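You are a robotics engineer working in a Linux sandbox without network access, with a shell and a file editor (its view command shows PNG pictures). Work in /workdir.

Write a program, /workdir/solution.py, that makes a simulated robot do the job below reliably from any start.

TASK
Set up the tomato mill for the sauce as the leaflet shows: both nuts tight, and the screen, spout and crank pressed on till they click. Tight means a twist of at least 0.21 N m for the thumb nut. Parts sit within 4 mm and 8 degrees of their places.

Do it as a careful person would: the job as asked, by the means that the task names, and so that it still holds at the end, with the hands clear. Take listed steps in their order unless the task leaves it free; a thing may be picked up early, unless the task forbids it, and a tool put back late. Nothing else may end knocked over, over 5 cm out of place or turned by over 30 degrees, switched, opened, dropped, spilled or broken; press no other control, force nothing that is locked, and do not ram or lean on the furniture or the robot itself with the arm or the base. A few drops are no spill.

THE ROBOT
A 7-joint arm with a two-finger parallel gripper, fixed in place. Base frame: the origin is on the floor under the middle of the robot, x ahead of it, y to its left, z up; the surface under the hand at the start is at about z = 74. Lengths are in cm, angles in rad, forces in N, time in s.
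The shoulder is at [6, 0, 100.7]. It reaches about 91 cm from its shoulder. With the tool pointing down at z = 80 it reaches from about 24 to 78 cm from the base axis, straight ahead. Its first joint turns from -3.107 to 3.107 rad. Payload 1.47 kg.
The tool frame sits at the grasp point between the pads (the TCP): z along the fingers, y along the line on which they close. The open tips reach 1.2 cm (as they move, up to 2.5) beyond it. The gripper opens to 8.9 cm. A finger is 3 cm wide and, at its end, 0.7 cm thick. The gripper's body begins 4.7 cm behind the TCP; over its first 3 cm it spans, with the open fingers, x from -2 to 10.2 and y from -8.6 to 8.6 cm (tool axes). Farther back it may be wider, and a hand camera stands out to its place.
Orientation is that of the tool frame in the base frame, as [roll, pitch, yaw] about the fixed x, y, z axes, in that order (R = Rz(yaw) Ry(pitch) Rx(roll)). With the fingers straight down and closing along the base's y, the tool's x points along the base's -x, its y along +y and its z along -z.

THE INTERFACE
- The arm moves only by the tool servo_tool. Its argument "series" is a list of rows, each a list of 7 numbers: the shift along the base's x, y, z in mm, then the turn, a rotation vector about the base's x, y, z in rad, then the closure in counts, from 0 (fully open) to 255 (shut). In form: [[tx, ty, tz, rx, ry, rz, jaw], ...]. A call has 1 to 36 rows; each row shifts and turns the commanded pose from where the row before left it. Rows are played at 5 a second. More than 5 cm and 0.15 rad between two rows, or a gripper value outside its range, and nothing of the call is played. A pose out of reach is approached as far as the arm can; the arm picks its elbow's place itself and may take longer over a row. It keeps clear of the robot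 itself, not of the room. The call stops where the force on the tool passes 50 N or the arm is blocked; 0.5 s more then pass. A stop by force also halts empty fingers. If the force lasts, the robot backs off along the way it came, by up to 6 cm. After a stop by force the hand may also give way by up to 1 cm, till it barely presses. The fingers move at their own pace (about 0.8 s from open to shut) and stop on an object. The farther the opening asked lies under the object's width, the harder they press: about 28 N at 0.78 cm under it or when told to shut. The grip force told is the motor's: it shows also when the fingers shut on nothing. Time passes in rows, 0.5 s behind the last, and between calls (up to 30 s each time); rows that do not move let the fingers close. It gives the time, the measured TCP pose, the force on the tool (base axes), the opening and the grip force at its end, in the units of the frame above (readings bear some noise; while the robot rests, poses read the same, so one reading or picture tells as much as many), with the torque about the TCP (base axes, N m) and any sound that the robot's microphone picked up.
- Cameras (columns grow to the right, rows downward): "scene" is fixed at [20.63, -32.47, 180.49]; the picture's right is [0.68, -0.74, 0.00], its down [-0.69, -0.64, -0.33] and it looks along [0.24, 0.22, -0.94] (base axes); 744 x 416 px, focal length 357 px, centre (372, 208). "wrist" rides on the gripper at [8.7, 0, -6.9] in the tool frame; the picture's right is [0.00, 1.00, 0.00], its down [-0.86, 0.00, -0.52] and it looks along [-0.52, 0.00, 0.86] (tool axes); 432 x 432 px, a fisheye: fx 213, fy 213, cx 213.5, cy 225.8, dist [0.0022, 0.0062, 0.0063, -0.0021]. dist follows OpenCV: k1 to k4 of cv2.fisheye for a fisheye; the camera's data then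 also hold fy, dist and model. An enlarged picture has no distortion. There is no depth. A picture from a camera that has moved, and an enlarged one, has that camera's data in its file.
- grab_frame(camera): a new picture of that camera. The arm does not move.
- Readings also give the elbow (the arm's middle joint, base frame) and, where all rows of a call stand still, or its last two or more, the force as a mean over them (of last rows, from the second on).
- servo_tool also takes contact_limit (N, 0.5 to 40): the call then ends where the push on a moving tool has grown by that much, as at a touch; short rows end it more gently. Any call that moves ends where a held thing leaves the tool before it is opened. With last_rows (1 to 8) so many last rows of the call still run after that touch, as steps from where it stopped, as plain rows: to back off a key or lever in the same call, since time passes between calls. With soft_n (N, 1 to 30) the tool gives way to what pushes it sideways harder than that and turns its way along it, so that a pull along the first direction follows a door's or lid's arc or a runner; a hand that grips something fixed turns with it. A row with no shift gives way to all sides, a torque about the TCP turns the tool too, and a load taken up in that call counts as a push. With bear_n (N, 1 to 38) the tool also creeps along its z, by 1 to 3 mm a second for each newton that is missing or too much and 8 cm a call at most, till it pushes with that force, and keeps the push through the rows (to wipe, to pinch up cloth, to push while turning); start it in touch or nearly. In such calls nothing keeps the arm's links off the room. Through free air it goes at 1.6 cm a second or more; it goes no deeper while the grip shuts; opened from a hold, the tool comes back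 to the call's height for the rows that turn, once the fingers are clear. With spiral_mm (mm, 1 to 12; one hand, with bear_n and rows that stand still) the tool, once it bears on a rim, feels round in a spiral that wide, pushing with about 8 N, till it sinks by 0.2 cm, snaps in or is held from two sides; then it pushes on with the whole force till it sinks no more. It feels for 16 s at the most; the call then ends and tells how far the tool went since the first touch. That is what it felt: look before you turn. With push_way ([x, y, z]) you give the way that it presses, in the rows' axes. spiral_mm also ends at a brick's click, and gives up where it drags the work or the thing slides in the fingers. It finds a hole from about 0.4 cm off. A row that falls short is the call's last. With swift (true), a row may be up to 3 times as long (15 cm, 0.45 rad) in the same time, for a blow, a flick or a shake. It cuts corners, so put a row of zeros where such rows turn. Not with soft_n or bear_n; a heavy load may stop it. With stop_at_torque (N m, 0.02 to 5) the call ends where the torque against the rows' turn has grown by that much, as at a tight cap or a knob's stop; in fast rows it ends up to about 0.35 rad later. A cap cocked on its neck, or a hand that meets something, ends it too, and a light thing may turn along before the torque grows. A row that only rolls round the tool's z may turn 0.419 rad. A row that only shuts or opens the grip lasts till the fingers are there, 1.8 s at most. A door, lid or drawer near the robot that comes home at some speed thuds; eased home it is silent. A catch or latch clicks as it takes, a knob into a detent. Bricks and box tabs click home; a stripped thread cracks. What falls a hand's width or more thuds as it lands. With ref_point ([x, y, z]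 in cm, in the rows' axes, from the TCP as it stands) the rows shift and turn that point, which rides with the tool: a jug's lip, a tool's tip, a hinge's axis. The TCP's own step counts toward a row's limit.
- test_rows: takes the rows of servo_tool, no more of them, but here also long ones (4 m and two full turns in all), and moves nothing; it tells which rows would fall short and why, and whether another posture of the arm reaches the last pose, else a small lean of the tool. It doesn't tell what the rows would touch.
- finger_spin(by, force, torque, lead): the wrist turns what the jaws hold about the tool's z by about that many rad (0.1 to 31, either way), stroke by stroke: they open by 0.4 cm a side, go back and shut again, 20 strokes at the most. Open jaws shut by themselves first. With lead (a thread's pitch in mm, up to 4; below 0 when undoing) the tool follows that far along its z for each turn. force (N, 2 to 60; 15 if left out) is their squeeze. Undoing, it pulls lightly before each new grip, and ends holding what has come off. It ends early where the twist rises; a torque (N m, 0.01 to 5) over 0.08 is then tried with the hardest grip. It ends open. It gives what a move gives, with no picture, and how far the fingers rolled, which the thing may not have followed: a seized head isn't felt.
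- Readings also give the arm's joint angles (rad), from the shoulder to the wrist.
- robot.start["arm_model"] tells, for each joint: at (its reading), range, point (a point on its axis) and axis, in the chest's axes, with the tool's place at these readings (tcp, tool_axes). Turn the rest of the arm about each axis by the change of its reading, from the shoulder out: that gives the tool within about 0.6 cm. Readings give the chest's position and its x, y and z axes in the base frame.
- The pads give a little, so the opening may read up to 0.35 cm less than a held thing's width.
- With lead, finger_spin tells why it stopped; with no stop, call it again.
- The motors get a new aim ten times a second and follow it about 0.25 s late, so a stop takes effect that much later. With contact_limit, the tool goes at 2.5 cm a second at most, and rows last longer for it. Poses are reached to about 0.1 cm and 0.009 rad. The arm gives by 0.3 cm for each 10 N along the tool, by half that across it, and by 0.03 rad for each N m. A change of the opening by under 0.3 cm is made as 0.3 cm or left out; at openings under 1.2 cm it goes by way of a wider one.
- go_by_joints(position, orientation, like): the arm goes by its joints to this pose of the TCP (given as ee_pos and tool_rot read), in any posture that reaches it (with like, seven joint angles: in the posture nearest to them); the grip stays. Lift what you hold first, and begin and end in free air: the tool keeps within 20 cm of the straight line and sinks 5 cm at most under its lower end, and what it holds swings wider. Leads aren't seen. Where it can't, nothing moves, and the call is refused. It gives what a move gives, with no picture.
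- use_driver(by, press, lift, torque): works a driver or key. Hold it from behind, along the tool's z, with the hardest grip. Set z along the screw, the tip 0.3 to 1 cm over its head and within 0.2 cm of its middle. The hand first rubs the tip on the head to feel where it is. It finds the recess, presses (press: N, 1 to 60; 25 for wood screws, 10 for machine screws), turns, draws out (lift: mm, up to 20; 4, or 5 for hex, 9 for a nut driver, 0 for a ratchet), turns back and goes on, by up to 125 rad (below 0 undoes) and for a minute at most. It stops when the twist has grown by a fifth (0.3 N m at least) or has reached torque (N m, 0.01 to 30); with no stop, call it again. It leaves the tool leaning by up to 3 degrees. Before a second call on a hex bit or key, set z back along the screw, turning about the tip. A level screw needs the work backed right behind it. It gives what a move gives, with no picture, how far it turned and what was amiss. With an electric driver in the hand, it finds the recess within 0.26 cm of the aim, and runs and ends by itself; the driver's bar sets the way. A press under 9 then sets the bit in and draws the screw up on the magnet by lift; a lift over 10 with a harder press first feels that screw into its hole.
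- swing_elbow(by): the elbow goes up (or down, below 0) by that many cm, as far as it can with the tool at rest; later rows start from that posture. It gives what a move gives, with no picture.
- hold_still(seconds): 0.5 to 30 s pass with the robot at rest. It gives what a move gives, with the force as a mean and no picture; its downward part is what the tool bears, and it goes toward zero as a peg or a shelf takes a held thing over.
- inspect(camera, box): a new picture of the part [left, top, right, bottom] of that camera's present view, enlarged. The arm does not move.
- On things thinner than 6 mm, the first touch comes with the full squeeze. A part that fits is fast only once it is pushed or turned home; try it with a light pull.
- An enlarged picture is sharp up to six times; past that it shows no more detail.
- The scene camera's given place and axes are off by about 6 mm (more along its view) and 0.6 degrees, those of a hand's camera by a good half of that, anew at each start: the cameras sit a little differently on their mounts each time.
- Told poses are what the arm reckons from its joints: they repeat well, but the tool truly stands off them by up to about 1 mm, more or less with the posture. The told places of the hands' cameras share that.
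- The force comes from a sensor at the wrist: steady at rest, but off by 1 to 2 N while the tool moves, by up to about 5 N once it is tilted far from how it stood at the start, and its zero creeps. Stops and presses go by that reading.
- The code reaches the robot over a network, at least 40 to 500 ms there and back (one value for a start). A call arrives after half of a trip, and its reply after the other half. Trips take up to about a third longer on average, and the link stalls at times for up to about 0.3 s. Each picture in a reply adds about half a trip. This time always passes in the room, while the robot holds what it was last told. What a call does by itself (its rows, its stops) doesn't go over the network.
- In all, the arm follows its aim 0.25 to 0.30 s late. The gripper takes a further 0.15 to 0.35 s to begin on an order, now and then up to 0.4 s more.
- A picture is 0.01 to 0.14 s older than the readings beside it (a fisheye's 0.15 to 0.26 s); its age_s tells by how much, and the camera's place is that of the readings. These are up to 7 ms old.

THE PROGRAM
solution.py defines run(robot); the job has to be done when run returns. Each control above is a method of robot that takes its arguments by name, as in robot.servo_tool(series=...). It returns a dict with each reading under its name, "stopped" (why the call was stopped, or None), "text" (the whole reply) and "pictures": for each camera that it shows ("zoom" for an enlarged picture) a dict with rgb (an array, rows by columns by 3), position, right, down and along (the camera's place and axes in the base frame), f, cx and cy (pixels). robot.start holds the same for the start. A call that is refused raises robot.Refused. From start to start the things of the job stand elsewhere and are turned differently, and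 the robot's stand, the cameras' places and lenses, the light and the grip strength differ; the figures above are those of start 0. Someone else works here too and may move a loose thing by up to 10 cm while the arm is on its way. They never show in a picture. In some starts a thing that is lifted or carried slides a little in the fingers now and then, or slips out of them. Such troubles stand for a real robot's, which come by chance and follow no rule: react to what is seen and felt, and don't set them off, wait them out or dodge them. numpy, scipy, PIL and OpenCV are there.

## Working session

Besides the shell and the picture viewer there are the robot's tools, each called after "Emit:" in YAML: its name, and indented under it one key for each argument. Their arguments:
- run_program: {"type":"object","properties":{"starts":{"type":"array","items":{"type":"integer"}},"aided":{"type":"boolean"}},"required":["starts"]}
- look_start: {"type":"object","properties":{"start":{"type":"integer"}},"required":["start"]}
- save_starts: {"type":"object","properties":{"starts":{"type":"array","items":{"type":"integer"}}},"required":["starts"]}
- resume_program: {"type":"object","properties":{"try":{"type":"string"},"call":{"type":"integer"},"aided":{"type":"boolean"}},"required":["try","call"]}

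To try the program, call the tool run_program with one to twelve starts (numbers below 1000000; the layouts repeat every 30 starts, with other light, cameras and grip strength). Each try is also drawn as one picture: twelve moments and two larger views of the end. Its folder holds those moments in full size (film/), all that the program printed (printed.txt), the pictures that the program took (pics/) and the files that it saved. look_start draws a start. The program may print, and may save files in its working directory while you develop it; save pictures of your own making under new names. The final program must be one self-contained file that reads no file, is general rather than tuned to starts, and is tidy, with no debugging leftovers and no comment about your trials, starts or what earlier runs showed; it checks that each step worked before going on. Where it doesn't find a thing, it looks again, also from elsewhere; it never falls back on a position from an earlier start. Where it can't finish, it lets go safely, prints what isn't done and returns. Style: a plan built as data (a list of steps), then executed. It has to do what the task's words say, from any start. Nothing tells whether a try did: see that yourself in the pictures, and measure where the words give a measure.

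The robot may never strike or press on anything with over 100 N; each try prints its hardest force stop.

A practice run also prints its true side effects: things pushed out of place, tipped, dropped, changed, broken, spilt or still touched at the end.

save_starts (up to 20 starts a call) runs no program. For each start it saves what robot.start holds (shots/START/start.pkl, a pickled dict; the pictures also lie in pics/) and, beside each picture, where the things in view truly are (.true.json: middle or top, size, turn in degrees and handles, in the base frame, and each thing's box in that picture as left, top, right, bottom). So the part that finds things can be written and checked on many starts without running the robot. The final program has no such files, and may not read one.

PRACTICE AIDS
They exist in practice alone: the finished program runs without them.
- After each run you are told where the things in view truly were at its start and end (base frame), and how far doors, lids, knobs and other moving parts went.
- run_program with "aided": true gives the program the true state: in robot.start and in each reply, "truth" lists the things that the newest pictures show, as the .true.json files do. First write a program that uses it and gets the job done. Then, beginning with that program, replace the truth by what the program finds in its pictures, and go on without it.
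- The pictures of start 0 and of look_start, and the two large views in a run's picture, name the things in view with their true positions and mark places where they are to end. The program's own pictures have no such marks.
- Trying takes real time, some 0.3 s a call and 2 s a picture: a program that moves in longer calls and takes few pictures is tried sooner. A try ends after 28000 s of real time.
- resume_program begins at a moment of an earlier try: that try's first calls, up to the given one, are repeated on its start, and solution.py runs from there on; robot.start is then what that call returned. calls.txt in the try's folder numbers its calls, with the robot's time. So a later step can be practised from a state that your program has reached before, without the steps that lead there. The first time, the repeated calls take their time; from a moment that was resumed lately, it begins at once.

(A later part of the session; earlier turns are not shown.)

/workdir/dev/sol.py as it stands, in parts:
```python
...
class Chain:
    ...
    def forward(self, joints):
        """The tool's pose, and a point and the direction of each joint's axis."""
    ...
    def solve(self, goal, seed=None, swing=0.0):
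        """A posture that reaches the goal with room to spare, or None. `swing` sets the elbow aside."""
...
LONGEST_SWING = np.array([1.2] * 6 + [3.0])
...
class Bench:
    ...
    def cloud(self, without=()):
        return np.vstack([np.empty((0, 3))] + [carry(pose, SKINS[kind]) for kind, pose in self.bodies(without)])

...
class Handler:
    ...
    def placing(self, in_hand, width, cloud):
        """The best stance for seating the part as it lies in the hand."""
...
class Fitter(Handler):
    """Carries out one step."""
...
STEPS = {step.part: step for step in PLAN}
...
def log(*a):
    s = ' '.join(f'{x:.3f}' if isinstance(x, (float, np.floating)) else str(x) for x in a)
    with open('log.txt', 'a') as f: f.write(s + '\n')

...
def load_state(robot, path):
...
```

View /workdir/runs/042_start52/film.png

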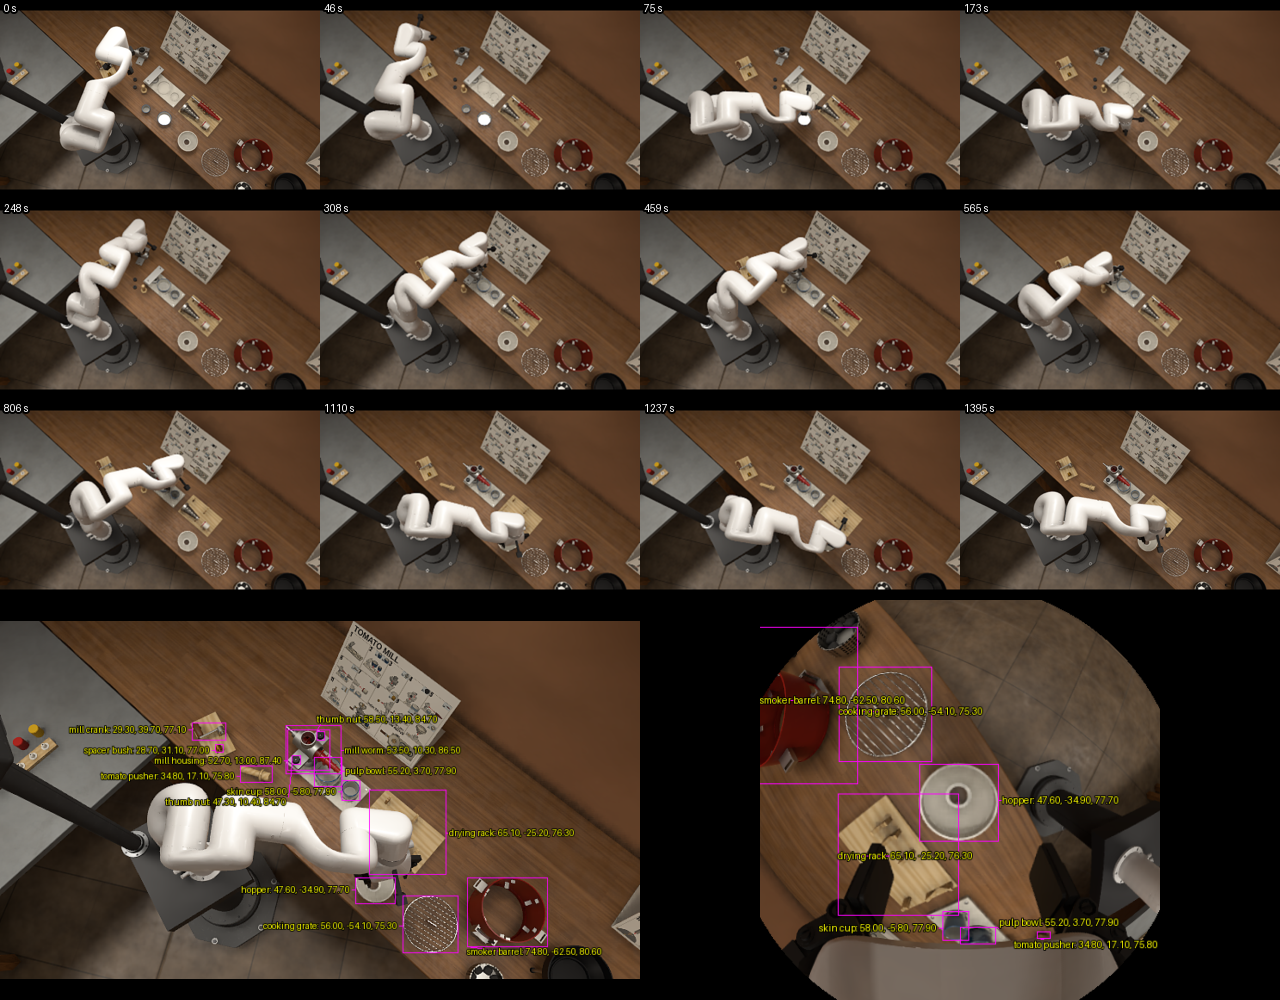

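```bash
cd /workdir/dev; for d in ../runs/042_start* ../runs/036_start* ../runs/033_start*; do echo "# $d"; ./lg $d/log.txt | awk '/== step spout/,/== step bush/' | grep -B1 -A2 -m1 "heard: snap" | sed -E 's/ servo t[0-9]+//; s/ T \[[^]]*\]//' | cut -c1-130; done 2>/dev/null | head -130; grep -A12 -m1 "^376" ../runs/042_start52/calls.txt | cut -c1-300 | head -5
```

```text
# ../runs/042_start30
 #391 [-0.03 0.01 -0.02] [58.2 -14.15 88.3] F [-0.5 0.2 -0.6] w 3.51 
 #392 [-0.88 3.25 0.] CL5 [57.36 -11.22 88.33] F [-0.2 -0.9 -0.7] w 3.51 heard: snap | stopped in row 17: TOUCH
 #393 [57.36 -11.22 88.33] F [0.1 -0.2 -0.8] w 3.51 
 #394 [57.37 -11.22 88.26] F [-0.3 0.1 -0.3] w 4.52 
# ../runs/042_start31
 #393 [0.03 -0.05 -0.04] [50.8 36.4 88.23] F [-0.3 0.4 0.6] w 3.55 
 #394 [-2.9 1.64 0.03] CL5 [48.16 37.91 88.12] F [0.5 -0.3 0.3] w 3.55 heard: snap, pop | stopped in row 17: TOUCH
 fit82 spout share 0.77 [46.3 38.95 86.39] yaw -29.4 moved [0.02 0. -0.09] [-0. 0.07 -0.02] n1 first 0.77
 #396 [-0.17 0.1 0.] [48.17 37.9 88.25] F [1.6 -1.4 0.7] w 3.55 
# ../runs/042_start35
 #370 [0.02 -0.05 -0.01] [58.04 -13.51 88.27] F [0.8 -0.3 -0.5] w 3.48 
 #371 [-0.86 3.11 -0.] CL5 [57.28 -10.71 88.28] F [1.4 -3.5 -0.7] w 3.48 heard: snap
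 #372 [0.07 -0.25 0.] [57.29 -10.71 88.28] F [0.7 -1.2 -0.5] w 3.48 
 #373 [57.29 -10.71 88.28] F [0.5 -0.5 -0.3] w 4.51 
# ../runs/042_start49
 #398 [-0.04 0.04 0.03] [50.95 41.23 88.26] F [-0.8 0.4 -1.6] w 3.52 
 #399 [-2.89 1.65 0.01] CL5 [48.33 42.71 88.31] F [3.7 -1.3 -1.3] w 3.52 heard: snap
 #400 [0.3 -0.17 -0.] [48.33 42.71 88.31] F [0.3 0.1 -1.3] w 3.52 
 #401 [48.33 42.71 88.3] F [-0.6 0.2 -1.1] w 4.52 
# ../runs/042_start52
 #375 [0.01 0.1 -0.11] [58.26 -6.84 88.08] F [0.1 0.4 -0.7] w 3.48 
 #376 [-0.89 3.25 0.03] CL5 [57.47 -3.92 88.22] F [-1.5 0.2 1.1] w 3.48 heard: snap | stopped in row 17: TOUCH
 #377 [57.52 -4.05 88.08] F [0.4 -1.9 -0.6] w 3.48 | heard: pop
 #378 [57.49 -3.97 88.05] F [-0.1 0.1 -0.4] w 4.47 
# ../runs/042_start53
 #376 [0.07 -0.08 -0.39] [60.82 31.34 88.07] F [-0.3 0. -0.1] w 3.47 
 #377 [-2.85 1.64 0.01] CL5 [58.23 32.78 88.1] F [-0.2 -0.7 -0.4] w 3.47 heard: snap | stopped in row 17: TOUCH
 #378 [58.23 32.78 88.09] F [-0.8 -0.3 -0.5] w 3.47 
 #379 [58.28 32.81 88.07] F [0.2 0. -0.1] w 4.52 
# ../runs/042_start54
 #375 [0.13 0.03 -0.03] [55.54 31.38 88.28] F [-0.2 0.4 -1.1] w 3.56 
 #376 [-2.82 1.62 0.02] CL5 [53. 32.88 88.35] F [1.2 -0.3 -1.] w 3.56 heard: snap | stopped in row 17: TOUCH
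 #377 [53. 32.88 88.35] F [0.4 -0.5 -0.9] w 3.56 
 #378 [53.05 32.9 88.29] F [0.2 0.2 -1.] w 4.59 
# ../runs/042_start55
 #387 [0.01 0.02 0.02] [45.95 41.17 88.09] F [0.2 0.2 -1.5] w 3.49 
 #388 [-2.82 1.62 0.02] CL5 [43.39 42.68 88.24] F [-0.1 -0.2 -0.1] w 3.49 heard: snap | stopped in row 17: TOUCH
 #389 [43.39 42.68 88.24] F [-0.1 -0.5 1.1] w 3.49 
 #390 [43.4 42.64 88.12] F [0.2 -0.3 -1.1] w 4.51 
# ../runs/042_start57
 #406 [0.01 0.03 0.05] [50.63 36.39 88.24] F [-0.3 0. -0.1] w 3.48 
 #407 [-2.88 1.65 0.01] CL5 [48.08 37.92 88.37] F [1. -0.2 -0.2] w 3.48 heard: snap | stopped in row 17: TOUCH
 #408 [48.08 37.92 88.37] F [0. -0.7 2.2] w 3.48 
 #409 [48.07 37.93 88.23] F [0.2 0. 0.3] w 4.52 
# ../runs/042_start58
 #413 [-0.02 -0.06 0.02] [51.07 41.18 88.27] F [-0.3 -0.6 0.4] w 3.51 
 #414 [-2.88 1.65 0.02] CL5 [48.41 42.67 88.33] F [2.6 -3. 0.8] w 3.51 heard: snap
 #415 [0.25 -0.14 -0.] [48.42 42.67 88.33] F [0.4 -2.7 2.2] w 3.51 
 #416 [48.35 42.75 88.23] F [-0.2 -0.6 0.9] w 4.52 
# ../runs/042_start59
 #375 [-0.01 -0. 0.03] [58.24 -14.01 88.18] F [-1.2 0.2 -0.5] w 3.53 
 #376 [-0.88 3.18 0.01] CL5 [57.41 -11.13 88.3] F [-0.6 -0.3 -0.6] w 3.53 heard: snap | stopped in row 17: TOUCH
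 #377 [57.42 -11.13 88.3] F [-1.6 0.3 1.8] w 3.53 
 #378 [57.39 -11.15 88.19] F [-1.1 0.4 -0.5] w 4.53 
# ../runs/036_start17
 #393 [0.01 0.06 -0.02] [50.78 41.45 88.3] F [-0.1 -0.1 1.2] w 3.56 
 #394 [-2.84 1.62 0.01] CL5 [48.14 42.89 88.33] F [0.5 -1. 1.4] w 3.56 heard: snap | stopped in row 17: TOUCH
 #395 [48.14 42.88 88.32] F [0.3 -0.4 1.5] w 3.56 
 #396 [48.14 42.88 88.32] F [-0.1 -0.3 1.5] w 4.60 
# ../runs/036_start19
# ../runs/036_start20
 #391 [-0.06 -0.09 -0.03] [55.64 41.2 88.31] F [0.6 -1.2 -0.3] w 3.60 
 #392 [-2.84 1.63 0.01] CL5 [53.1 42.7 88.32] F [0.7 -0.8 -0.3] w 3.60 heard: snap | stopped in row 17: TOUCH
 #393 [53.1 42.7 88.31] F [-0.1 0.2 -0.1] w 3.60 
 #394 [53.11 42.68 88.25] F [0.3 -1.5 0.] w 4.60 
# ../runs/036_start21
 #498 [0.01 0.06 0.05] [65.21 -6.5 88.25] F [-0.6 0.7 -0.4] w 3.51 
 #499 [-0.89 3.21 0.] CL5 [64.41 -3.6 88.33] F [-0.1 -3.6 -0.7] w 3.51 heard: snap
 #500 [0.09 -0.34 -0.] [64.42 -3.6 88.33] F [-2.8 -0.7 0.1] w 3.51 
 #501 [64.46 -3.59 88.26] F [-0.7 1.1 0.1] w 4.55 
# ../runs/033_start10
 #371 [0.02 -0.04 0.03] [58.2 -13.94 88.27] F [-0.2 0.2 0.1] w 3.57 
 #372 [-0.86 3.14 0.01] CL5 [57.4 -11.1 88.32] F [1.5 -2.3 -0.2] w 3.57 heard: snap
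 #373 [0.07 -0.25 -0.] [57.41 -11.1 88.31] F [-2.1 0.6 1.3] w 3.57 
 #374 [57.51 -11.18 88.32] F [-0.1 0.1 0.4] w 4.64 
# ../runs/033_start11
 #376 [0.02 -0.08 -0.03] [55.72 36.33 88.33] F [0.6 -0.7 -0.4] w 3.55 
 #377 [-2.86 1.63 0.01] CL5 [53.12 37.9 88.44] F [5.3 -1.8 -0.6] w 3.55 heard: snap
 #378 [0.21 -0.12 -0.] [53.13 37.91 88.43] F [1.4 -3.1 1.6] w 3.55 
 #379 [53.11 37.99 88.34] F [0.8 -0.6 -0.1] w 4.56 
# ../runs/033_start12
 #385 [-0. 0.01 0.01] [55.77 36.26 88.37] F [-0.2 0.6 -0.5] w 3.56 
 #386 [-2.84 1.63 0.01] CL5 [53.25 37.79 88.39] F [0.8 0. -0.2] w 3.56 heard: snap | stopped in row 17: TOUCH
 #387 [53.25 37.79 88.39] F [0.4 0.1 -0.3] w 3.56 
 #388 [53.25 37.8 88.28] F [-0.1 0.3 -0.3] w 4.59 
# ../runs/033_start13
 #386 [-0.02 0.05 0.04] [65.23 -7.03 88.28] F [-0.3 -1. -0.4] w 3.55 
 #387 [-0.88 3.28 0.] CL5 [64.39 -4.06 88.4] F [-0.3 -2.2 -0.8] w 3.55 heard: snap | stopped in row 17: TOUCH
 #388 [0. -0. 0.] [64.39 -4.06 88.4] F [-0.2 -1.5 -0.4] w 3.55 
 #389 [64.39 -4.06 88.4] F [-0.5 -1.2 -0.2] w 4.51 
# ../runs/033_start14
 #380 [0.04 -0.04 -0.03] [55.76 36.47 88.45] F [0.5 0.8 -0.3] w 3.55 
 #381 [-2.89 1.64 0.01] CL5 [53.16 37.96 88.47] F [1.4 0.2 -0.3] w 3.55 heard: snap | stopped in row 17: TOUCH
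 #382 [53.16 37.96 88.47] F [0.8 0.4 -0.3] w 3.55 
 #383 [53.13 37.94 88.36] F [0.3 0.6 0.] w 4.55 
# ../runs/033_start15
 #385 [-0.03 0.05 -0.01] [50.98 36.12 88.3] F [0.4 -0.2 0.1] w 3.47 
 #386 [-2.87 1.64 -0.] CL5 [48.47 37.64 88.33] F [1.1 -0.6 -0.3] w 3.47 heard: snap | stopped in row 17: TOUCH
 #387 [48.47 37.65 88.33] F [0.3 -0.8 2.1] w 3.47 
 #388 [48.48 37.7 88.24] F [0.3 -0.4 0.] w 4.52 
# ../runs/033_start16
 #367 [0.13 -0. 0.04] [58. -13.46 88.22] F [0.2 0.4 0.2] w 3.51 
 #368 [-0.85 3.16 0.01] CL5 [57.23 -10.61 88.3] F [0.5 -0.5 -0.1] w 3.51 heard: snap | stopped in row 17: TOUCH
 #369 [57.23 -10.61 88.3] F [0.5 0.2 0.1] w 3.51 
 #370 [57.24 -10.61 88.3] F [0.6 0.4 0.3] w 4.52 
# ../runs/033_start7
# ../runs/033_start8
 #372 [-0.04 -0.02 -0.04] [55.63 36.34 88.47] F [0.3 0. 0.2] w 3.56 
 #373 [-2.85 1.65 -0.] CL5 [53.05 37.86 88.48] F [1.2 0.2 -0.3] w 3.56 heard: snap | stopped in row 17: TOUCH
 #374 [53.05 37.86 88.48] F [0.9 0.2 0.] w 3.56 
 #375 [53.05 37.86 88.44] F [0. 0.3 0.1] w 4.56 
# ../runs/033_start9
 #382 [-0.1 0.04 0.02] [58.03 -6.81 88.36] F [0.3 0.2 0.4] w 3.59 
 #383 [-0.89 3.26 0.01] CL5 [57.22 -3.82 88.48] F [0.8 -0.5 0.6] w 3.59 heard: snap | stopped in row 17: TOUCH
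 #384 [57.22 -3.83 88.48] F [0.6 -0.4 0.6] w 3.59 
 #385 [57.31 -3.8 88.37] F [0.4 0.3 0.6] w 4.60 
376 877.9 s servo_tool
377 878.8 s servo_tool
378 881.0 s servo_tool
379 882.5 s servo_tool
380 883.7 s servo_tool
```

```bash
cd /workdir/dev; grep -E "#(351|352|376|377) " ../runs/042_start52/log.txt | cut -c1-700; grep -l "heard: pop" ../runs/*/log.txt
```

```text
  #351 servo t839 r1196 [-0.7   2.54  0.01] {'contact_limit': 5} [54.19  7.81 87.47] F [ 1.6 -2.7 -0.6] T [ 0.08 -0.02  0.09] w 6.550 27.400  heard: snap
  #352 servo t841 r1200 [ 0.08 -0.29 -0.  ]  [54.19  7.81 87.47] F [ 3.3  3.1 -0.6] T [ 0.07 -0.02 -0.02] w 6.550 28.100  
  #376 servo t878 r1236 [-0.89  3.25  0.03] {'contact_limit': 5} [57.47 -3.92 88.22] F [-1.5  0.2  1.1] T [ 0.02 -0.02  0.01] w 3.480 28.000  heard: snap | stopped in row 17: the force on the tool changed by as much as was asked; the commanded pose now lies on the row's line, as far along as the tool got
  #377 servo t879 r1238 [0. 0. 0.]  [57.52 -4.05 88.08] F [ 0.4 -1.9 -0.6] T [-0.01 -0.01  0.02] w 3.480 28.100  mean force: [-0.85, -0.19, 0.21] | heard: pop
../runs/027_start0/log.txt
../runs/036_start21/log.txt
../runs/042_start31/log.txt
../runs/042_start52/log.txt
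```

```bash
cd /workdir/dev; ./lg ../runs/042_start31/log.txt | awk '/== step screen/,/== step bush/' | grep -A22 -m1 "snap, pop" | cut -c1-190; ./lg ../runs/042_start31/log.txt | grep -E "CHECK (screen|spout)"; echo; ./lg ../runs/036_start21/log.txt | grep -B8 -A8 "pop" | cut -c1-190; echo; ./lg ../runs/027_start0/log.txt | grep -B4 -A3 "pop" | cut -c1-190 | head -30
```

```text
 #394 servo t970 [-2.9 1.64 0.03] CL5 [48.16 37.91 88.12] F [0.5 -0.3 0.3] T [-0.07 -0.09 0.] w 3.55 heard: snap, pop | stopped in row 17: TOUCH
 fit82 spout share 0.77 [46.3 38.95 86.39] yaw -29.4 moved [0.02 0. -0.09] [-0. 0.07 -0.02] n1 first 0.77
 #396 servo t971 [-0.17 0.1 0.] [48.17 37.9 88.25] F [1.6 -1.4 0.7] T [-0.06 -0.16 0.] w 3.55 
 #397 servo t972 [-0.17 0.1 0.] [48.16 37.87 88.26] F [3.3 -3.9 1.9] T [-0.13 -0.12 0.09] w 3.55 heard: snap
 #398 servo t974 [0.36 -0.21 -0.] [48.2 37.98 88.1] F [0.1 -0.1 0.2] T [-0.1 -0.12 0.] w 3.55 heard: pop
 #399 servo t975 [48.21 37.91 88.22] F [-0.2 0.3 1.2] T [-0.06 -0.04 -0.01] w 4.61 | heard: snap
 #400 servo t977 [0.03 -0.01 4.] [48.21 37.93 92.17] F [-0.2 0.3 0.9] T [-0.05 -0.04 -0.02] w 4.61 
 #401 servo t978 [0.03 -0.01 4.] [48.26 37.9 96.16] F [-0.3 0.4 0.9] T [-0.08 -0.04 -0.02] w 4.61 
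 #402 servo t980 [48.28 37.89 96.18] F [-0.3 0.3 1.] T [-0.06 -0.04 -0.01] w 8.90 
 fit83 bowl+cup+nut+housing+nut+screen+worm share 0.77 [0.1 -0.11 -0.03] yaw 0.1 moved [-0.01 -0. -0.02] [-0.03 -0.04 0.08] 0.4s
 fit84 spout share 0.71 [46.28 38.92 86.53] yaw -29.4 moved [0. 0. 0.13] [0. -0.5 0.09] n1 first 0.71
CHECK spout 0.715 [0.01 0. 0.13]
== state 8 at call 404
== step bush
CHECK screen 0.733 [-0.05 -0.01 -0.01]
CHECK spout 0.715 [0.01 0. 0.13]
CHECK spout 0.790 [-0.02 0.03 0.12]
CHECK screen 0.712 [-0.07 0.04 -0.04]

 #422 go_by t965 [61.27 7.46 92.24] F [-0.6 0.6 0.2] T [-0.08 -0.08 0.01] w 8.88 [0.12 0.33 0.02 1.75 -0.01 1.07 1.44] 
 #423 hold_ t966 [61.27 7.49 92.25] F [-0.5 0.6 0.2] T [-0.07 -0.07 0.01] w 8.88 
 fit80 screen share 0.72 [60.83 9.22 86.54] yaw -74.4 moved [-0.02 -0. -0.] [-0. 0.23 0.22] n1 first 0.72
 #425 servo t968 [0.01 -0. -0.01] CL5 [61.31 7.65 92.27] F [-0.5 0.5 0.1] T [-0.06 -0.06 0.] w 8.88 
 fit81 screen share 0.72 [60.81 9.23 86.56] yaw -74.4 moved [-0.01 -0.01 0.01] [0. 0.04 -0.02] n1 first 0.72
 #427 servo t970 [61.27 7.7 92.26] F [-0.7 0.7 -0.2] T [-0.1 -0.09 0.] w 8.40 
 #428 servo t972 [-0.02 0.03 -4.49] CL5 [61.22 7.66 87.71] F [-0.7 0.8 -0.1] T [-0.11 -0.09 0.01] w 8.40 
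 #429 servo t975 [61.27 7.68 87.76] F [0.7 1.1 -0.3] T [-0.12 -0.05 -0.02] w 6.55 
 #430 servo t980 [3.35 -12.02 -0.] CL15 [64.57 -4.42 87.66] F [-0.6 0.9 0.5] T [-0.09 -0.06 0.] w 6.55 heard: pop
 #431 go_by t986 [53.93 -14.72 89.01] F [-0.7 0.7 -1.] T [-0.12 -0.1 0.03] w 6.55 [-0.23 0.16 -0.01 2.09 -0.23 0.86 -1.66] 
 #432 hold_ t987 [53.97 -14.74 88.98] F [-0.6 0.7 -1.4] T [-0.13 -0.07 0.02] w 6.55 
 fit82 screen share 0.77 [53.99 -16.52 88.13] yaw 89.9 moved [0.03 0. -0.04] [0.03 -0.54 -0.14] n1 first 0.77
TRUTH screen err [0.01 -0.03 -0.15] tilt 100 c [54.0, -10.4, 87.1]
 #434 servo t991 [-0.01 -1.93 -7.5] CL4 [53.99 -16.67 81.51] F [-0.6 1.1 -0.5] T [-0.17 -0.07 0.03] w 6.55 
 #435 servo t996 [0. 0. -3.4] CL3 [54.03 -16.68 78.38] F [-1.4 0.5 0.1] T [-0.06 -0.16 0.04] w 6.55 stopped in row 18: TOUCH
PARKED screen [54.01 -18.45 77.64] yaw 90.0
 #436 servo t997 [54.03 -16.68 78.38] F [-0.8 0.3 0.] T [-0.03 -0.11 0.04] w 7.51 

x -0.077 11.364 True
 #442 servo t968 [0.15 -0.58 -0.] [57.26 -11.02 88.31] F [1.6 -2.7 -0.7] T [0.01 -0.13 -0.03] w 3.52 
 #443 servo t968 [0.05 -0.19 -0.] [57.27 -11.02 88.3] F [-0.7 1.9 0.4] T [-0.03 -0.14 -0.09] w 3.52 
x back -0.077 -2.352
 #444 servo t970 [0.05 -0.19 -0.] [57.34 -11.41 88.23] F [-0.6 -0.5 -0.7] T [-0.01 -0.1 0.01] w 3.52 heard: pop
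x back 0.318 -0.005
 #445 servo t971 [0.05 -0.19 -0.] [57.4 -11.51 88.21] F [-0.5 -0.5 -0.9] T [0.01 -0.1 0.] w 3.52 
x back 0.430 0.021
```

```bash
cd /workdir/dev; for d in ../runs/042_start*; do echo "# $d"; ./lg $d/log.txt | awk '/== step screen/,/== step spout/' | grep -A2 -m1 "heard: snap" | sed -E 's/ servo t[0-9]+//; s/ T \[[^]]*\]//' | cut -c1-130; done 2>/dev/null
```

```text
# ../runs/042_start30
 #367 [-0.72 2.62 -0.01] CL5 [54.15 0.53 87.41] F [1. 1.4 -1.5] w 6.55 heard: snap | stopped in row 14: TOUCH
 #368 [0. -0. 0.] [54.15 0.53 87.41] F [0.1 2.6 -0.5] w 6.55 
 #369 [54.15 0.44 87.42] F [-0.5 0.2 -0.5] w 7.52 
# ../runs/042_start31
 #369 [-2.23 1.25 -0.] CL5 [37.91 43.72 87.49] F [-0.7 -0.7 -0.2] w 6.56 heard: snap | stopped in row 13: TOUCH
 #370 [37.91 43.72 87.49] F [-2.4 -1.7 1.2] w 6.56 
 #371 [37.98 43.76 87.48] F [-0.3 0.1 0.5] w 7.52 
# ../runs/042_start35
 #345 [-0.72 2.61 -0.01] CL5 [54.14 0.67 87.42] F [1.5 -0.3 0.] w 6.55 heard: snap | stopped in row 14: TOUCH
 #346 [54.14 0.67 87.42] F [1. 0.9 0.1] w 6.55 
 #347 [54.12 0.61 87.35] F [1.1 -0.6 0.] w 7.51 
# ../runs/042_start49
 #374 [-2.25 1.28 0.] CL5 [37.76 48.74 87.36] F [-1.3 -1.5 0.] w 6.56 heard: snap | stopped in row 13: TOUCH
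 #375 [37.76 48.74 87.36] F [-0.1 1.3 -2.] w 6.56 
 #376 [37.77 48.85 87.38] F [-0.7 0.3 -1.] w 7.60 
# ../runs/042_start52
 #351 [-0.7 2.54 0.01] CL5 [54.19 7.81 87.47] F [1.6 -2.7 -0.6] w 6.55 heard: snap
 #352 [0.08 -0.29 -0.] [54.19 7.81 87.47] F [3.3 3.1 -0.6] w 6.55 
 #353 [54.14 7.72 87.35] F [0. 0.3 -0.4] w 7.51 
# ../runs/042_start53
 #352 [-2.24 1.28 0.] CL5 [47.96 38.65 87.37] F [-0.5 1.5 -1.4] w 6.55 heard: snap | stopped in row 13: TOUCH
 #353 [47.96 38.65 87.37] F [-2.4 1.5 -0.9] w 6.55 
 #354 [48.03 38.71 87.31] F [-0.1 0.4 -0.1] w 7.60 
# ../runs/042_start54
 #351 [-2.17 1.23 -0.] CL5 [42.8 38.67 87.36] F [3.4 -1.1 -2.2] w 6.56 heard: snap
 #352 [0.15 -0.08 0.] [42.78 38.7 87.38] F [0.5 0.2 -2.1] w 6.56 
 #353 [42.78 38.71 87.38] F [0. 0.6 -1.] w 7.53 
# ../runs/042_start55
 #363 [-2.16 1.23 0.] CL5 [32.81 48.69 87.4] F [3.4 -0.8 -2.3] w 6.55 heard: snap
 #364 [0.13 -0.08 -0.] [32.8 48.69 87.4] F [2.8 2.3 -2.7] w 6.55 
 #365 [32.71 48.62 87.4] F [0.1 0.3 -1.1] w 7.52 
# ../runs/042_start57
 #382 [-2.19 1.25 0.] CL5 [37.88 43.73 87.47] F [0. -2. 1.2] w 6.55 heard: snap | stopped in row 13: TOUCH
 #383 [37.88 43.73 87.47] F [0.3 -0.2 -0.5] w 6.55 
 #384 [37.88 43.77 87.36] F [0.3 -0.3 0.1] w 7.51 
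# ../runs/042_start58
 #389 [-2.2 1.25 -0.] CL5 [37.81 48.74 87.42] F [1.8 -2.7 -1.2] w 6.55 heard: snap
 #390 [0.12 -0.07 0.] [37.81 48.74 87.42] F [1.8 -1. -2.6] w 6.55 
 #391 [37.72 48.85 87.47] F [-0.3 -0.5 0.8] w 7.51 
# ../runs/042_start59
 #351 [-0.71 2.57 -0.] CL5 [54.14 0.67 87.42] F [0.8 -2.5 -1.9] w 6.57 heard: snap
 #352 [0.08 -0.3 0.] [54.14 0.67 87.42] F [0.2 1.5 -0.9] w 6.57 
 #353 [54.16 0.52 87.43] F [-1.2 0.3 -0.8] w 7.63 
```

```bash
cd /workdir/dev; cp -r src src_042; sed -n 80,130p src/9_dbg.py; cat mk; grep -n "clicks" src/* dry2.py x*.py 2>/dev/null | cut -c1-160
```

```text
QUIET = False

def save_state(b, tag):
    r = b.arm.robot; b.arm.robot = None; cache = b.camera.lens.cache; b.camera.lens.cache = {}; rep = b.arm.reply
    b.arm.reply = {k: v for k, v in rep.items() if k not in ('pictures', 'truth')}
    lens = {k: v for k, v in vars(b.camera.lens).items() if k not in ('hand',)}
    st = dict(n=r.n, bench={k: v for k, v in vars(b).items() if k not in ('arm', 'camera')}, arm={k: v for k, v in vars(b.arm).items() if k != 'chain'},
              chain=vars(b.arm.chain), cam={k: v for k, v in vars(b.camera).items() if k not in ('arm', 'lens')}, lens=lens)
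    pickle.dump(st, open(f'state_{tag}.pkl', 'wb'))
    b.arm.robot = r; b.arm.reply = rep
    log(f'== state {tag} at call {r.n}')

def load_state(robot, path):
    st = pickle.load(open(path, 'rb'))
    def make(cls, d):
        o = cls.__new__(cls); vars(o).update(d); return o
    b = make(Bench, st['bench']); b.arm = make(Arm, st['arm']); b.arm.chain = make(Chain, st['chain'])
    b.camera = make(Camera, st['cam']); b.camera.arm = b.arm; b.camera.lens = make(Picture, st['lens'])
    if hasattr(b, 'taken'): b.moved, b.mill, b.held_width = b.taken, set(b.mill), 2.0; del b.taken
    b.arm.robot = Spy(robot, st['n']) if robot is not None else None
    return b

def finger_check(b):
    tip = tip_reach(0); sh = Shape()
    sh.bars = [(np.array([1.5, y, tip - 1.7]), np.array([1.5, y, tip - .2])) for y in (-.62, .62)] + [(np.array([1.5, -.6, tip - .1]), np.array([1.5, .6, tip - .1]))]
    SHAPES['fingers'] = sh
    b.arm.jaws(0); b.arm.rest(); p = b.camera.zoom(carry(b.arm.tool, [(0, 0, 1.0)]), 2.5); tool = p.hand[1]; p.hand = (Shape(), tool)
    k = _fit([('fingers', np.eye(4))], tool, [p], (0, .4, .2, 0, 0, 0), tool, (.4, .3, .2, .1, .06, .04))
    log('FINGERS', (inverse(tool) @ k.pose)[1:3, 3], k.share); b.arm.jaws(WIDEST)

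def snap(b, tag, points=None):
    p = b.camera.wide() if points is None else b.camera.zoom(points)
    cv2.imwrite(f'{tag}.jpg', np.hstack([draw(p, []), draw(p, [(k, q) for k, q in b.bodies([b.held]) if k != 'leaflet'] + ([(kind_of(b.held), b.arm.tool @ b.in_hand)] if b.held else []))]))

def load_fit(path):
    d = pickle.load(open(path, 'rb')); ps = []
    for k in d['pictures']:
        p = Picture.__new__(Picture); vars(p).update(k); p.rgb = cv2.imdecode(k['jpg'], 1).astype(np.float32); p.cache = {}
        sh = Shape(); sh.blocks = k['blocks']; p.hand = (sh, k['tool']); ps.append(p)
    d['pictures'] = ps
    return d

MIDS = {k: (v.min(0) + v.max(0)) / 2 for k, v in SKINS.items()}
def truth_log(b, name, pose):
    if not QUIET: _truth_log(b, name, pose)
def _truth_log(b, name, pose):
    k = kind_of(name); c = carry(pose, MIDS[k])
    ts = [t for t in (b.arm.robot.truth or []) if k in t['name'] and 'rest' not in t['name']]
    if ts:
        t = min(ts, key=lambda t: np.linalg.norm(c - t['centre']))
        log('TRUTH', name, 'err', c - t['centre'], 'tilt', t['tilt'], 'c', t['centre'])
#!/bin/bash
# mk RUN STATE LAST "python settings" [patch files...]   (STATE = 3 or t123; with t123 put FIRST=k in the settings)
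cd /workdir/dev; r=$1; s=$2; l=$3; c=$4; shift 4; f=${s%%[a-z]*}
{ echo "STATE='/workdir/runs/$r/state_$s.pkl'; FIRST=${f:-0}; LAST=$l; $c"; cat "$@" /dev/null x5.py; } > /tmp/xx.py; python3 build.py /tmp/xx.py; grep "== state $s at" ../runs/$r/log.txt
src/4_arm.py:78:        self.counts, self.clicks = 0, 0
src/4_arm.py:92:        self.clicks += heard.count("click") + heard.count("snap") - heard.count("pop")
src/8_work.py:286:        self.idle, self.clicks, self.tight = np.zeros(3), bench.arm.clicks, False
src/8_work.py:294:        return self.tight or self.arm.clicks > self.clicks
src/8_work.py:363:        self.idle, self.clicks = arm.force, arm.clicks
```

```bash
cd /workdir/dev; ./lg ../runs/042_start55/log.txt | awk '/== step crank/,/== step hopper/' | grep -v "^ fit" | sed -E 's/ F \[[^]]*\] T \[[^]]*\]//' | cut -c1-200 | head -80
```

```text
== step crank
 #420 servo t883 [22.29 54.78 96.57] w 8.88 
 #421 go_by t886 [-2.51 54.84 89.03] w 8.88 [1.71 0.22 0.03 2.07 -0.11 0.62 0.35] 
 #422 hold_ t887 [-2.49 54.85 89.03] w 8.88 
 #424 servo t890 [0.12 1.33 -5.63] CL5 [-2.33 56.17 83.39] w 8.88 
 #426 servo t892 [-2.32 56.16 83.41] w 1.64 
 #427 servo t894 [0.11 1.08 -4.36] CL5 [-2.34 57.25 79.03] w 1.64 
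 #428 servo t896 [-2.33 57.25 79.04] w 0.67 
 #429 servo t899 [-0.05 -0.73 5.96] CL15 [-2.36 56.44 85.03] w 0.67 
 #430 go_by t901 [5.37 44.13 88.99] w 0.67 [1.63 -0.11 -0.01 2.47 -0.24 0.59 0.77] 
 #431 hold_ t902 [5.36 44.15 88.97] w 0.67 
 #433 servo t906 [1.46 2.44 -8.77] CL4 [6.9 46.58 80.29] w 0.67 
 #434 servo t911 [0. 0. -3.4] CL3 [6.85 46.67 77.13] w 0.67 stopped in row 18: TOUCH
PARKED crank [10.36 49.51 75.2] yaw -30.0
 #435 servo t912 [6.91 46.61 77.13] w 1.72 
 #436 servo t914 [-0.5 -0.83 3.88] [6.35 45.68 81.02] w 1.72 
 #437 servo t915 [-0.5 -0.83 3.88] [5.83 44.89 84.86] w 1.72 
 #438 servo t917 [5.91 44.92 84.92] w 8.88 
 #439 go_by t919 [10.69 51.72 86.48] w 8.88 [1.49 0.38 0.02 1.83 -0.07 1.08 0.57] 
 #440 go_by t920 [11.12 53.99 89.] w 8.88 [1.35 0.74 0.08 1.18 0.12 1.69 0.36] 
 #441 hold_ t921 [11.11 53.99 88.99] w 8.88 
 #443 servo t926 [-2.14 -3.85 -7.88] CL5 [9.04 50.24 81.25] w 8.88 
 #445 servo t928 [9.06 50.2 81.2] w 1.68 
 #446 servo t931 [-1.06 -1.91 -3.97] CL5 [7.88 48.36 77.22] w 1.68 
 #447 servo t932 [7.88 48.36 77.21] w 0.67 
 #448 servo t936 [0.75 1.3 5.81] CL15 [8.73 49.62 83.07] w 0.67 
 #449 go_by t937 [8.75 49.65 96.31] w 0.67 [1.35 0.51 0.1 1.35 0.14 1.75 0.39] 
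 #450 go_by t939 [-8.85 58.21 96.33] w 0.67 [1.5 0.28 0.2 1.82 0.57 0.87 0.06] 
 #451 go_by t941 [-8.01 56.11 97.26] w 0.67 [1.55 0.06 0.38 2.28 1.05 -0.01 -0.3] 
 REFUSED go_by_joints it found no way there; nothing moved
 REFUSED go_by_joints it found no way there; nothing moved
 #452 servo t942 [4.34 -3.85 -0.14] [-3.57 52.17 97.16] w 0.67 
 REFUSED go_by_joints it found no way there; nothing moved
 #453 servo t944 [5.53 -5.49 0.45] [-1.87 50.45 97.27] w 0.67 stops so far: 1 | stopped in row 3: the arm was blocked (arm near the robot's body); the commanded pose is now the measured one
TROUBLE the arm was stopped on its way: stopped in row 3: the arm was blocked (arm near the robot's body); the commanded pose is now the measured one
 #454 hold_ t945 [-1.91 50.46 97.28] w 0.67 | stops so far: 1
== state t455 at call 455
 #456 hold_ t947 [-1.91 50.46 97.28] w 0.67 | stops so far: 1
 #457 go_by t949 [0.98 58.57 95.61] w 0.67 [1.07 0.25 0.55 1.92 0.21 0.73 0.43] stops so far: 1
 #458 go_by t951 [10.87 53.8 88.99] w 0.67 [1.37 0.74 0.05 1.2 0.14 1.69 0.35] stops so far: 1
 #459 hold_ t952 [10.87 53.79 88.98] w 0.67 | stops so far: 1
 #461 servo t957 [-3.04 -5.44 -8.75] CL4 [7.77 48.24 80.28] w 0.67 stops so far: 1
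 #462 servo t962 [0. 0. -3.4] CL3 [7.82 48.31 77.2] w 0.67 stops so far: 1 | stopped in row 18: TOUCH
PARKED crank [10.36 49.51 75.2] yaw -30.0
 #463 servo t963 [7.82 48.31 77.2] w 1.72 | stops so far: 1
 #464 servo t964 [0.97 1.68 3.5] [8.78 49.97 80.65] w 1.72 stops so far: 1
 #465 servo t965 [0.97 1.68 3.5] [9.71 51.61 84.17] w 1.72 stops so far: 1
 #466 servo t967 [9.68 51.63 84.21] w 8.88 | stops so far: 1
 #467 go_by t968 [11.04 53.9 88.99] w 8.88 [1.35 0.74 0.09 1.19 0.12 1.69 0.36] stops so far: 1
 #468 hold_ t970 [11.06 53.89 89.] w 8.88 | stops so far: 1
 #470 servo t974 [-2.2 -3.76 -7.88] CL5 [8.75 50.12 81.19] w 8.88 stops so far: 1
 #472 servo t976 [8.76 50.1 81.23] w 1.68 | stops so far: 1
 #473 servo t979 [-1.06 -1.89 -3.93] CL5 [7.67 48.2 77.3] w 1.68 stops so far: 1
 #474 servo t980 [7.68 48.2 77.3] w 0.67 | stops so far: 1
 #475 servo t983 [0.74 1.3 5.81] CL15 [8.42 49.58 83.02] w 0.67 stops so far: 1
 #476 go_by t985 [8.4 49.63 96.42] w 0.67 [1.35 0.51 0.11 1.36 0.14 1.75 0.4] stops so far: 1
 #477 go_by t986 [-8.92 58.1 96.34] w 0.67 [1.5 0.28 0.2 1.82 0.58 0.87 0.05] stops so far: 1
 #478 go_by t988 [-7.91 55.95 97.2] w 0.67 [1.66 0.05 0.27 2.29 1.04 -0. -0.29] stops so far: 1
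 REFUSED go_by_joints it found no way there; nothing moved
 REFUSED go_by_joints it found no way there; nothing moved
 #479 servo t991 [4.37 -3.81 -0.] [-3.61 52.17 97.21] w 0.67 stops so far: 1
 REFUSED go_by_joints it found no way there; nothing moved
 #480 servo t993 [5.52 -5.46 0.34] [1.88 46.72 97.52] w 0.67 stops so far: 1
 REFUSED go_by_joints it found no way there; nothing moved
 #481 servo t996 [5.96 -6.96 1.14] [7.82 39.77 98.71] w 0.67 stops so far: 1
 REFUSED go_by_joints it found no way there; nothing moved
 #482 go_by t997 [2.39 43.53 100.07] w 0.67 [0.97 -0.65 0.63 2.85 -0.68 -0.14 1.26] stops so far: 1
 #483 go_by t998 [-0.28 47.19 102.13] w 0.67 [1.05 -0.45 0.55 2.77 -0.47 -0.28 1.03] stops so far: 1
 #484 go_by t1000 [0.11 51.01 102.96] w 0.67 [1.13 -0.24 0.48 2.69 -0.26 -0.42 0.79] stops so far: 1
 #485 go_by t1002 [2.76 54.67 101.52] w 0.67 [1.02 -0.04 0.59 2.61 -0.06 -0.56 0.57] stops so far: 1
 #486 go_by t1003 [7.08 57.14 97.33] w 0.67 [1.28 0.18 0.36 2.53 0.21 -0.69 0.28] stops so far: 1
 #487 go_by t1004 [11.92 57.57 91.05] w 0.67 [1.38 0.39 0.27 2.45 0.46 -0.83 0.03] stops so far: 1
 #488 go_by t1005 [16.79 55.3 84.07] w 0.67 [1.46 0.59 0.2 2.37 0.68 -0.96 -0.23] stops so far: 1
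 #489 hold_ t1006 [16.76 55.32 84.11] w 0.67 | stops so far: 1
 #492 servo t1008 [0.04 0.05 0.02] [16.85 55.38 84.11] w 0.67 stops so far: 1
 #493 servo t1011 [2.47 -1.41 -0.] CL5 [19.21 54.06 84.09] w 0.67 stops so far: 1
 #495 servo t1013 [19.2 54.07 84.09] w 1.72 | stops so far: 1
 #496 servo t1014 [-1.72 -3.02 1.99] [17.46 50.97 86.13] w 1.72 stops so far: 1
 #497 servo t1016 [-1.72 -3.02 1.99] [15.82 47.97 88.12] w 1.72 stops so far: 1
 #498 servo t1017 [15.81 47.98 88.12] w 8.88 | stops so far: 1
```

```bash
cd /workdir/dev; cat x5.py; cat dryall; cat > /tmp/j3.py <<'E'
import glob,re,numpy as np
J=[]
for f in sorted(glob.glob('/workdir/runs/0[34]*/log.txt')):
    L=open(f).read().split('\n'); nr=sum('REFUSED' in l for l in L)
    js=[]
    for l in L:
        if ' go_by ' in l:
            m=re.findall(r'\[([^\]]*)\]',l)
            for x in m:
                v=x.split()
                if len(v)==7: js.append(list(map(float,v)))
    js=np.array(js)
    if len(js)>50: print(f.split('/')[3], 'refused',nr,'max j3',js[:,3].max(),'n>2.6',(js[:,3]>2.6).sum(),'min j5',js[:,5].min())
E
python3 /tmp/j3.py
```

```text
def run(robot):
    b = load_state(robot, STATE); fitters = {}
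    try:
        for i, step in list(enumerate(PLAN))[FIRST:LAST]:
            save_state(b, i); log('== step', step.part)
            f = fitters[step.part] = Fitter(b, step)
            carry_out(f, (lambda: f.fail('resumed')) if i == FIRST and '_t' in STATE else f.attempt)
        if LAST == 12:
            save_state(b, 12); log('== review')
            for name in TO_REVIEW:
                f = fitters.get(name) or Fitter(b, STEPS[name]); f.tight = True
                carry_out(f, f.review)
        log('ALL DONE')
    except (Trouble, Hopeless) as t:
        give_up(b); print(t)
#!/bin/bash
cd /workdir/dev; export OMP_NUM_THREADS=1
timeout 1500 python3 dry.py "$1[0::2]" > /tmp/d0.txt 2>&1 &
timeout 1500 python3 dry.py "$1[1::2]" > /tmp/d1.txt 2>&1; wait
cat /tmp/d0.txt /tmp/d1.txt | sort -n | awk 'NF>2' | cut -c1-330
030_start1 refused 1 max j3 2.85 n>2.6 4 min j5 -1.04
030_start2 refused 7 max j3 2.45 n>2.6 0 min j5 0.88
030_start4 refused 0 max j3 2.62 n>2.6 1 min j5 0.7
030_start5 refused 0 max j3 3.01 n>2.6 4 min j5 -0.95
032_start18 refused 0 max j3 2.6 n>2.6 0 min j5 0.63
032_start2 refused 0 max j3 2.87 n>2.6 9 min j5 0.23
032_start26 refused 1 max j3 2.97 n>2.6 4 min j5 -1.07
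032_start3 refused 0 max j3 2.91 n>2.6 4 min j5 -0.83
032_start4 refused 0 max j3 2.82 n>2.6 4 min j5 -0.89
032_start6 refused 0 max j3 2.89 n>2.6 3 min j5 -1.04
033_start10 refused 0 max j3 2.96 n>2.6 7 min j5 -0.92
033_start11 refused 0 max j3 2.83 n>2.6 1 min j5 -0.98
033_start12 refused 0 max j3 2.83 n>2.6 1 min j5 -0.97
033_start13 refused 1 max j3 2.72 n>2.6 2 min j5 -0.74
033_start14 refused 0 max j3 2.86 n>2.6 1 min j5 -0.98
033_start15 refused 1 max j3 2.83 n>2.6 3 min j5 -0.78
033_start16 refused 0 max j3 2.96 n>2.6 7 min j5 -0.93
033_start8 refused 0 max j3 2.76 n>2.6 2 min j5 -0.73
033_start9 refused 0 max j3 2.66 n>2.6 3 min j5 0.34
035_start8 refused 1955 max j3 2.7 n>2.6 2 min j5 0.48
036_start17 refused 0 max j3 2.83 n>2.6 3 min j5 -0.9
036_start19 refused 0 max j3 2.99 n>2.6 8 min j5 0.58
036_start20 refused 0 max j3 2.59 n>2.6 0 min j5 -0.64
036_start21 refused 1 max j3 2.68 n>2.6 1 min j5 -0.74
037_start20 refused 2 max j3 2.57 n>2.6 0 min j5 0.47
038_start20 refused 0 max j3 2.66 n>2.6 4 min j5 0.47
040_start20 refused 0 max j3 2.55 n>2.6 0 min j5 0.47
041_start20 refused 1 max j3 2.89 n>2.6 5 min j5 -0.86
042_start30 refused 0 max j3 2.99 n>2.6 6 min j5 -0.93
042_start31 refused 2 max j3 2.86 n>2.6 5 min j5 -1.03
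042_start35 refused 0 max j3 2.96 n>2.6 5 min j5 -0.93
042_start49 refused 1 max j3 2.82 n>2.6 3 min j5 -0.9
042_start52 refused 0 max j3 2.81 n>2.6 3 min j5 0.48
042_start53 refused 0 max j3 2.81 n>2.6 2 min j5 -0.78
042_start54 refused 0 max j3 2.98 n>2.6 6 min j5 -1.08
042_start55 refused 8 max j3 2.85 n>2.6 6 min j5 -0.96
042_start57 refused 2 max j3 2.87 n>2.6 4 min j5 -1.06
042_start58 refused 0 max j3 2.77 n>2.6 1 min j5 0.07
042_start59 refused 0 max j3 2.96 n>2.6 9 min j5 -0.92
```

```bash
cd /workdir/dev; cat > /tmp/r55.py <<'E'
import os; os.chdir('/tmp')
exec(open('/workdir/dev/sol.py').read())
b=load_state(None,'/workdir/runs/042_start55/state_t455.pkl')
arm=b.arm
f=Fitter(b,STEPS['crank'])
st=f.placing(b.in_hand,arm.width,b.cloud(['crank']))
print('goal',st.path[0][:3,3],st.postures[0],st.path[0][:3,2])
j0=np.array([1.35,0.66,0.1,1.25,0.14,1.7,0.39]); t=arm.chain.forward(j0)[0]; t[:3,3]=(8.73,49.62,83.07); arm.joints=arm.chain.solve(t,j0); arm.tool=t
route=[arm.joints,*b.route(st.path[0],st.postures[0])]
print(DBGROUTE)
for first,last in zip(route,route[1:]):
    for j in np.linspace(first,last,int((abs(last-first)/LONGEST_SWING).max())+2)[1:]:
        T,P,A=arm.chain.forward(j); print(j,T[:3,3],T[:3,2],'wrist',P[5])
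print(arm.chain.low,arm.chain.high)
E
python3 /tmp/r55.py; for d in 042_start31 042_start57 042_start49 036_start21 033_start13 033_start15; do ./lg ../runs/$d/log.txt | grep -B1 -A2 REFUSED | sed -E 's/ F \[[^]]*\] T \[[^]]*\]//' | cut -c1-120; echo; done
```

```text
goal [16.82 55.39 84.3 ] [ 1.44  0.6   0.23  2.36  0.7  -0.97 -0.26] [ 0.43  0.75 -0.5 ]
[(1.0, np.float64(93.0))]
[1.33 0.51 0.12 1.37 0.14 1.74 0.4 ] [ 8.73 49.62 96.25] [-0.25 -0.41 -0.87] wrist [ 14.45  53.06 121.19]
[1.53 0.28 0.16 1.82 0.6  0.87 0.04] [-8.79 58.21 96.37] [-0.5   0.18 -0.85] wrist [  1.46  46.33 116.87]
[ 1.73  0.06  0.19  2.28  1.06  0.   -0.31] [-7.95 56.03 97.21] [-0.26  0.67 -0.69] wrist [ -6.82  34.68 111.67]
[ 1.94 -0.17  0.23  2.73  1.52 -0.86 -0.67] [ 7.84 39.77 98.83] [ 0.43  0.75 -0.5 ] wrist [ -8.39  20.99 105.92]
[ 1.44  0.6   0.23  2.36  0.7  -0.97 -0.26] [16.82 55.39 84.3 ] [ 0.43  0.75 -0.5 ] wrist [ 2.66 34.63 90.19]
[-3.05 -2.02 -3.05 -0.05 -3.05 -1.66 -3.05] [3.05 2.06 3.05 3.16 3.05 3.11 3.05]
 #443 go_by t1054 [-8.12 52.94 98.95] w 0.70 [1.65 -0.08 0.27 2.36 1.08 0.1 -0.31] 
 REFUSED go_by_joints it found no way there; nothing moved
 #444 go_by t1055 [-1.7 48.63 98.23] w 0.70 [1.73 -0.2 0.23 2.58 1.15 -0.18 -0.39] 
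 #445 go_by t1057 [5.81 42.58 98.05] w 0.70 [1.71 -0.33 0.3 2.77 1.33 -0.44 -0.55] 
 REFUSED go_by_joints it found no way there; nothing moved
 #446 servo t1061 [7.68 -7.64 0.39] [13.41 34.97 98.46] w 0.70 
 #447 go_by t1065 [22.27 50.73 83.86] w 0.70 [1.23 0.55 0.24 2.54 0.45 -1.03 -0.17] 

 #474 go_by t1160 [-6.54 53.56 99.49] w 0.67 [1.64 -0.09 0.23 2.36 0.98 0.13 -0.52] 
 REFUSED go_by_joints it found no way there; nothing moved
 #475 go_by t1162 [-1.59 49.12 98.95] w 0.67 [1.73 -0.21 0.21 2.57 1.1 -0.16 -0.53] 
 #476 go_by t1164 [5.33 42.87 98.48] w 0.67 [1.67 -0.34 0.33 2.77 1.29 -0.42 -0.59] 
 REFUSED go_by_joints it found no way there; nothing moved
 #477 servo t1165 [7.73 -8.07 0.29] [6.34 41.77 98.56] w 0.67 out of reach, approached as far as the arm can: row 1 (row
 #478 go_by t1168 [22.03 50.46 84.26] w 0.67 [1.19 0.55 0.29 2.54 0.47 -1.06 -0.18] 

 #466 go_by t1006 [-3.15 57.55 98.05] w 0.68 [1.67 0.04 0.12 2.27 0.84 0.09 -0.46] 
 REFUSED go_by_joints it found no way there; nothing moved
 #467 go_by t1007 [1.2 53.62 98.26] w 0.68 [1.7 -0.06 0.15 2.46 0.96 -0.19 -0.48] 
 #468 go_by t1008 [6.74 47.68 98.39] w 0.68 [1.79 -0.15 0.13 2.64 1.16 -0.49 -0.57] 

 #546 go_by t1182 [49.28 26.42 93.01] w 0.70 [0.41 -0.09 0.17 2.59 0.23 -0.05 0.08] 
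 REFUSED go_by_joints it found no way there; nothing moved
 #547 go_by t1184 [51.99 26.44 90.06] w 0.70 [0.46 0.09 0.13 2.56 0.29 -0.28 0.01] 
 #548 go_by t1185 [54.13 25.55 86.93] w 0.70 [0.53 0.27 0.08 2.53 0.38 -0.51 -0.07] 

 #436 go_by t1010 [49.24 26.43 93.23] w 0.72 [0.45 -0.09 0.16 2.59 0.3 -0.05 0.02] 
 REFUSED go_by_joints it found no way there; nothing moved
 #437 go_by t1012 [53.22 25.87 88.65] w 0.72 [0.49 0.18 0.11 2.55 0.36 -0.4 -0.04] 
 #438 go_by t1013 [55.34 23.79 83.96] w 0.72 [0.61 0.44 0. 2.5 0.41 -0.74 -0.1] 

 #433 go_by t922 [0.4 56.19 88.6] w 0.72 [1.53 0.22 0.08 2.14 0.72 0.49 0.1] 
 REFUSED go_by_joints it found no way there; nothing moved
 #434 go_by t924 [7.6 51.68 89.77] w 0.72 [1.53 0.04 0.14 2.49 0.84 -0.06 -0.15] 
 #435 go_by t925 [16.93 41.65 93.34] w 0.72 [1.49 -0.14 0.24 2.83 1.03 -0.59 -0.46] 
```

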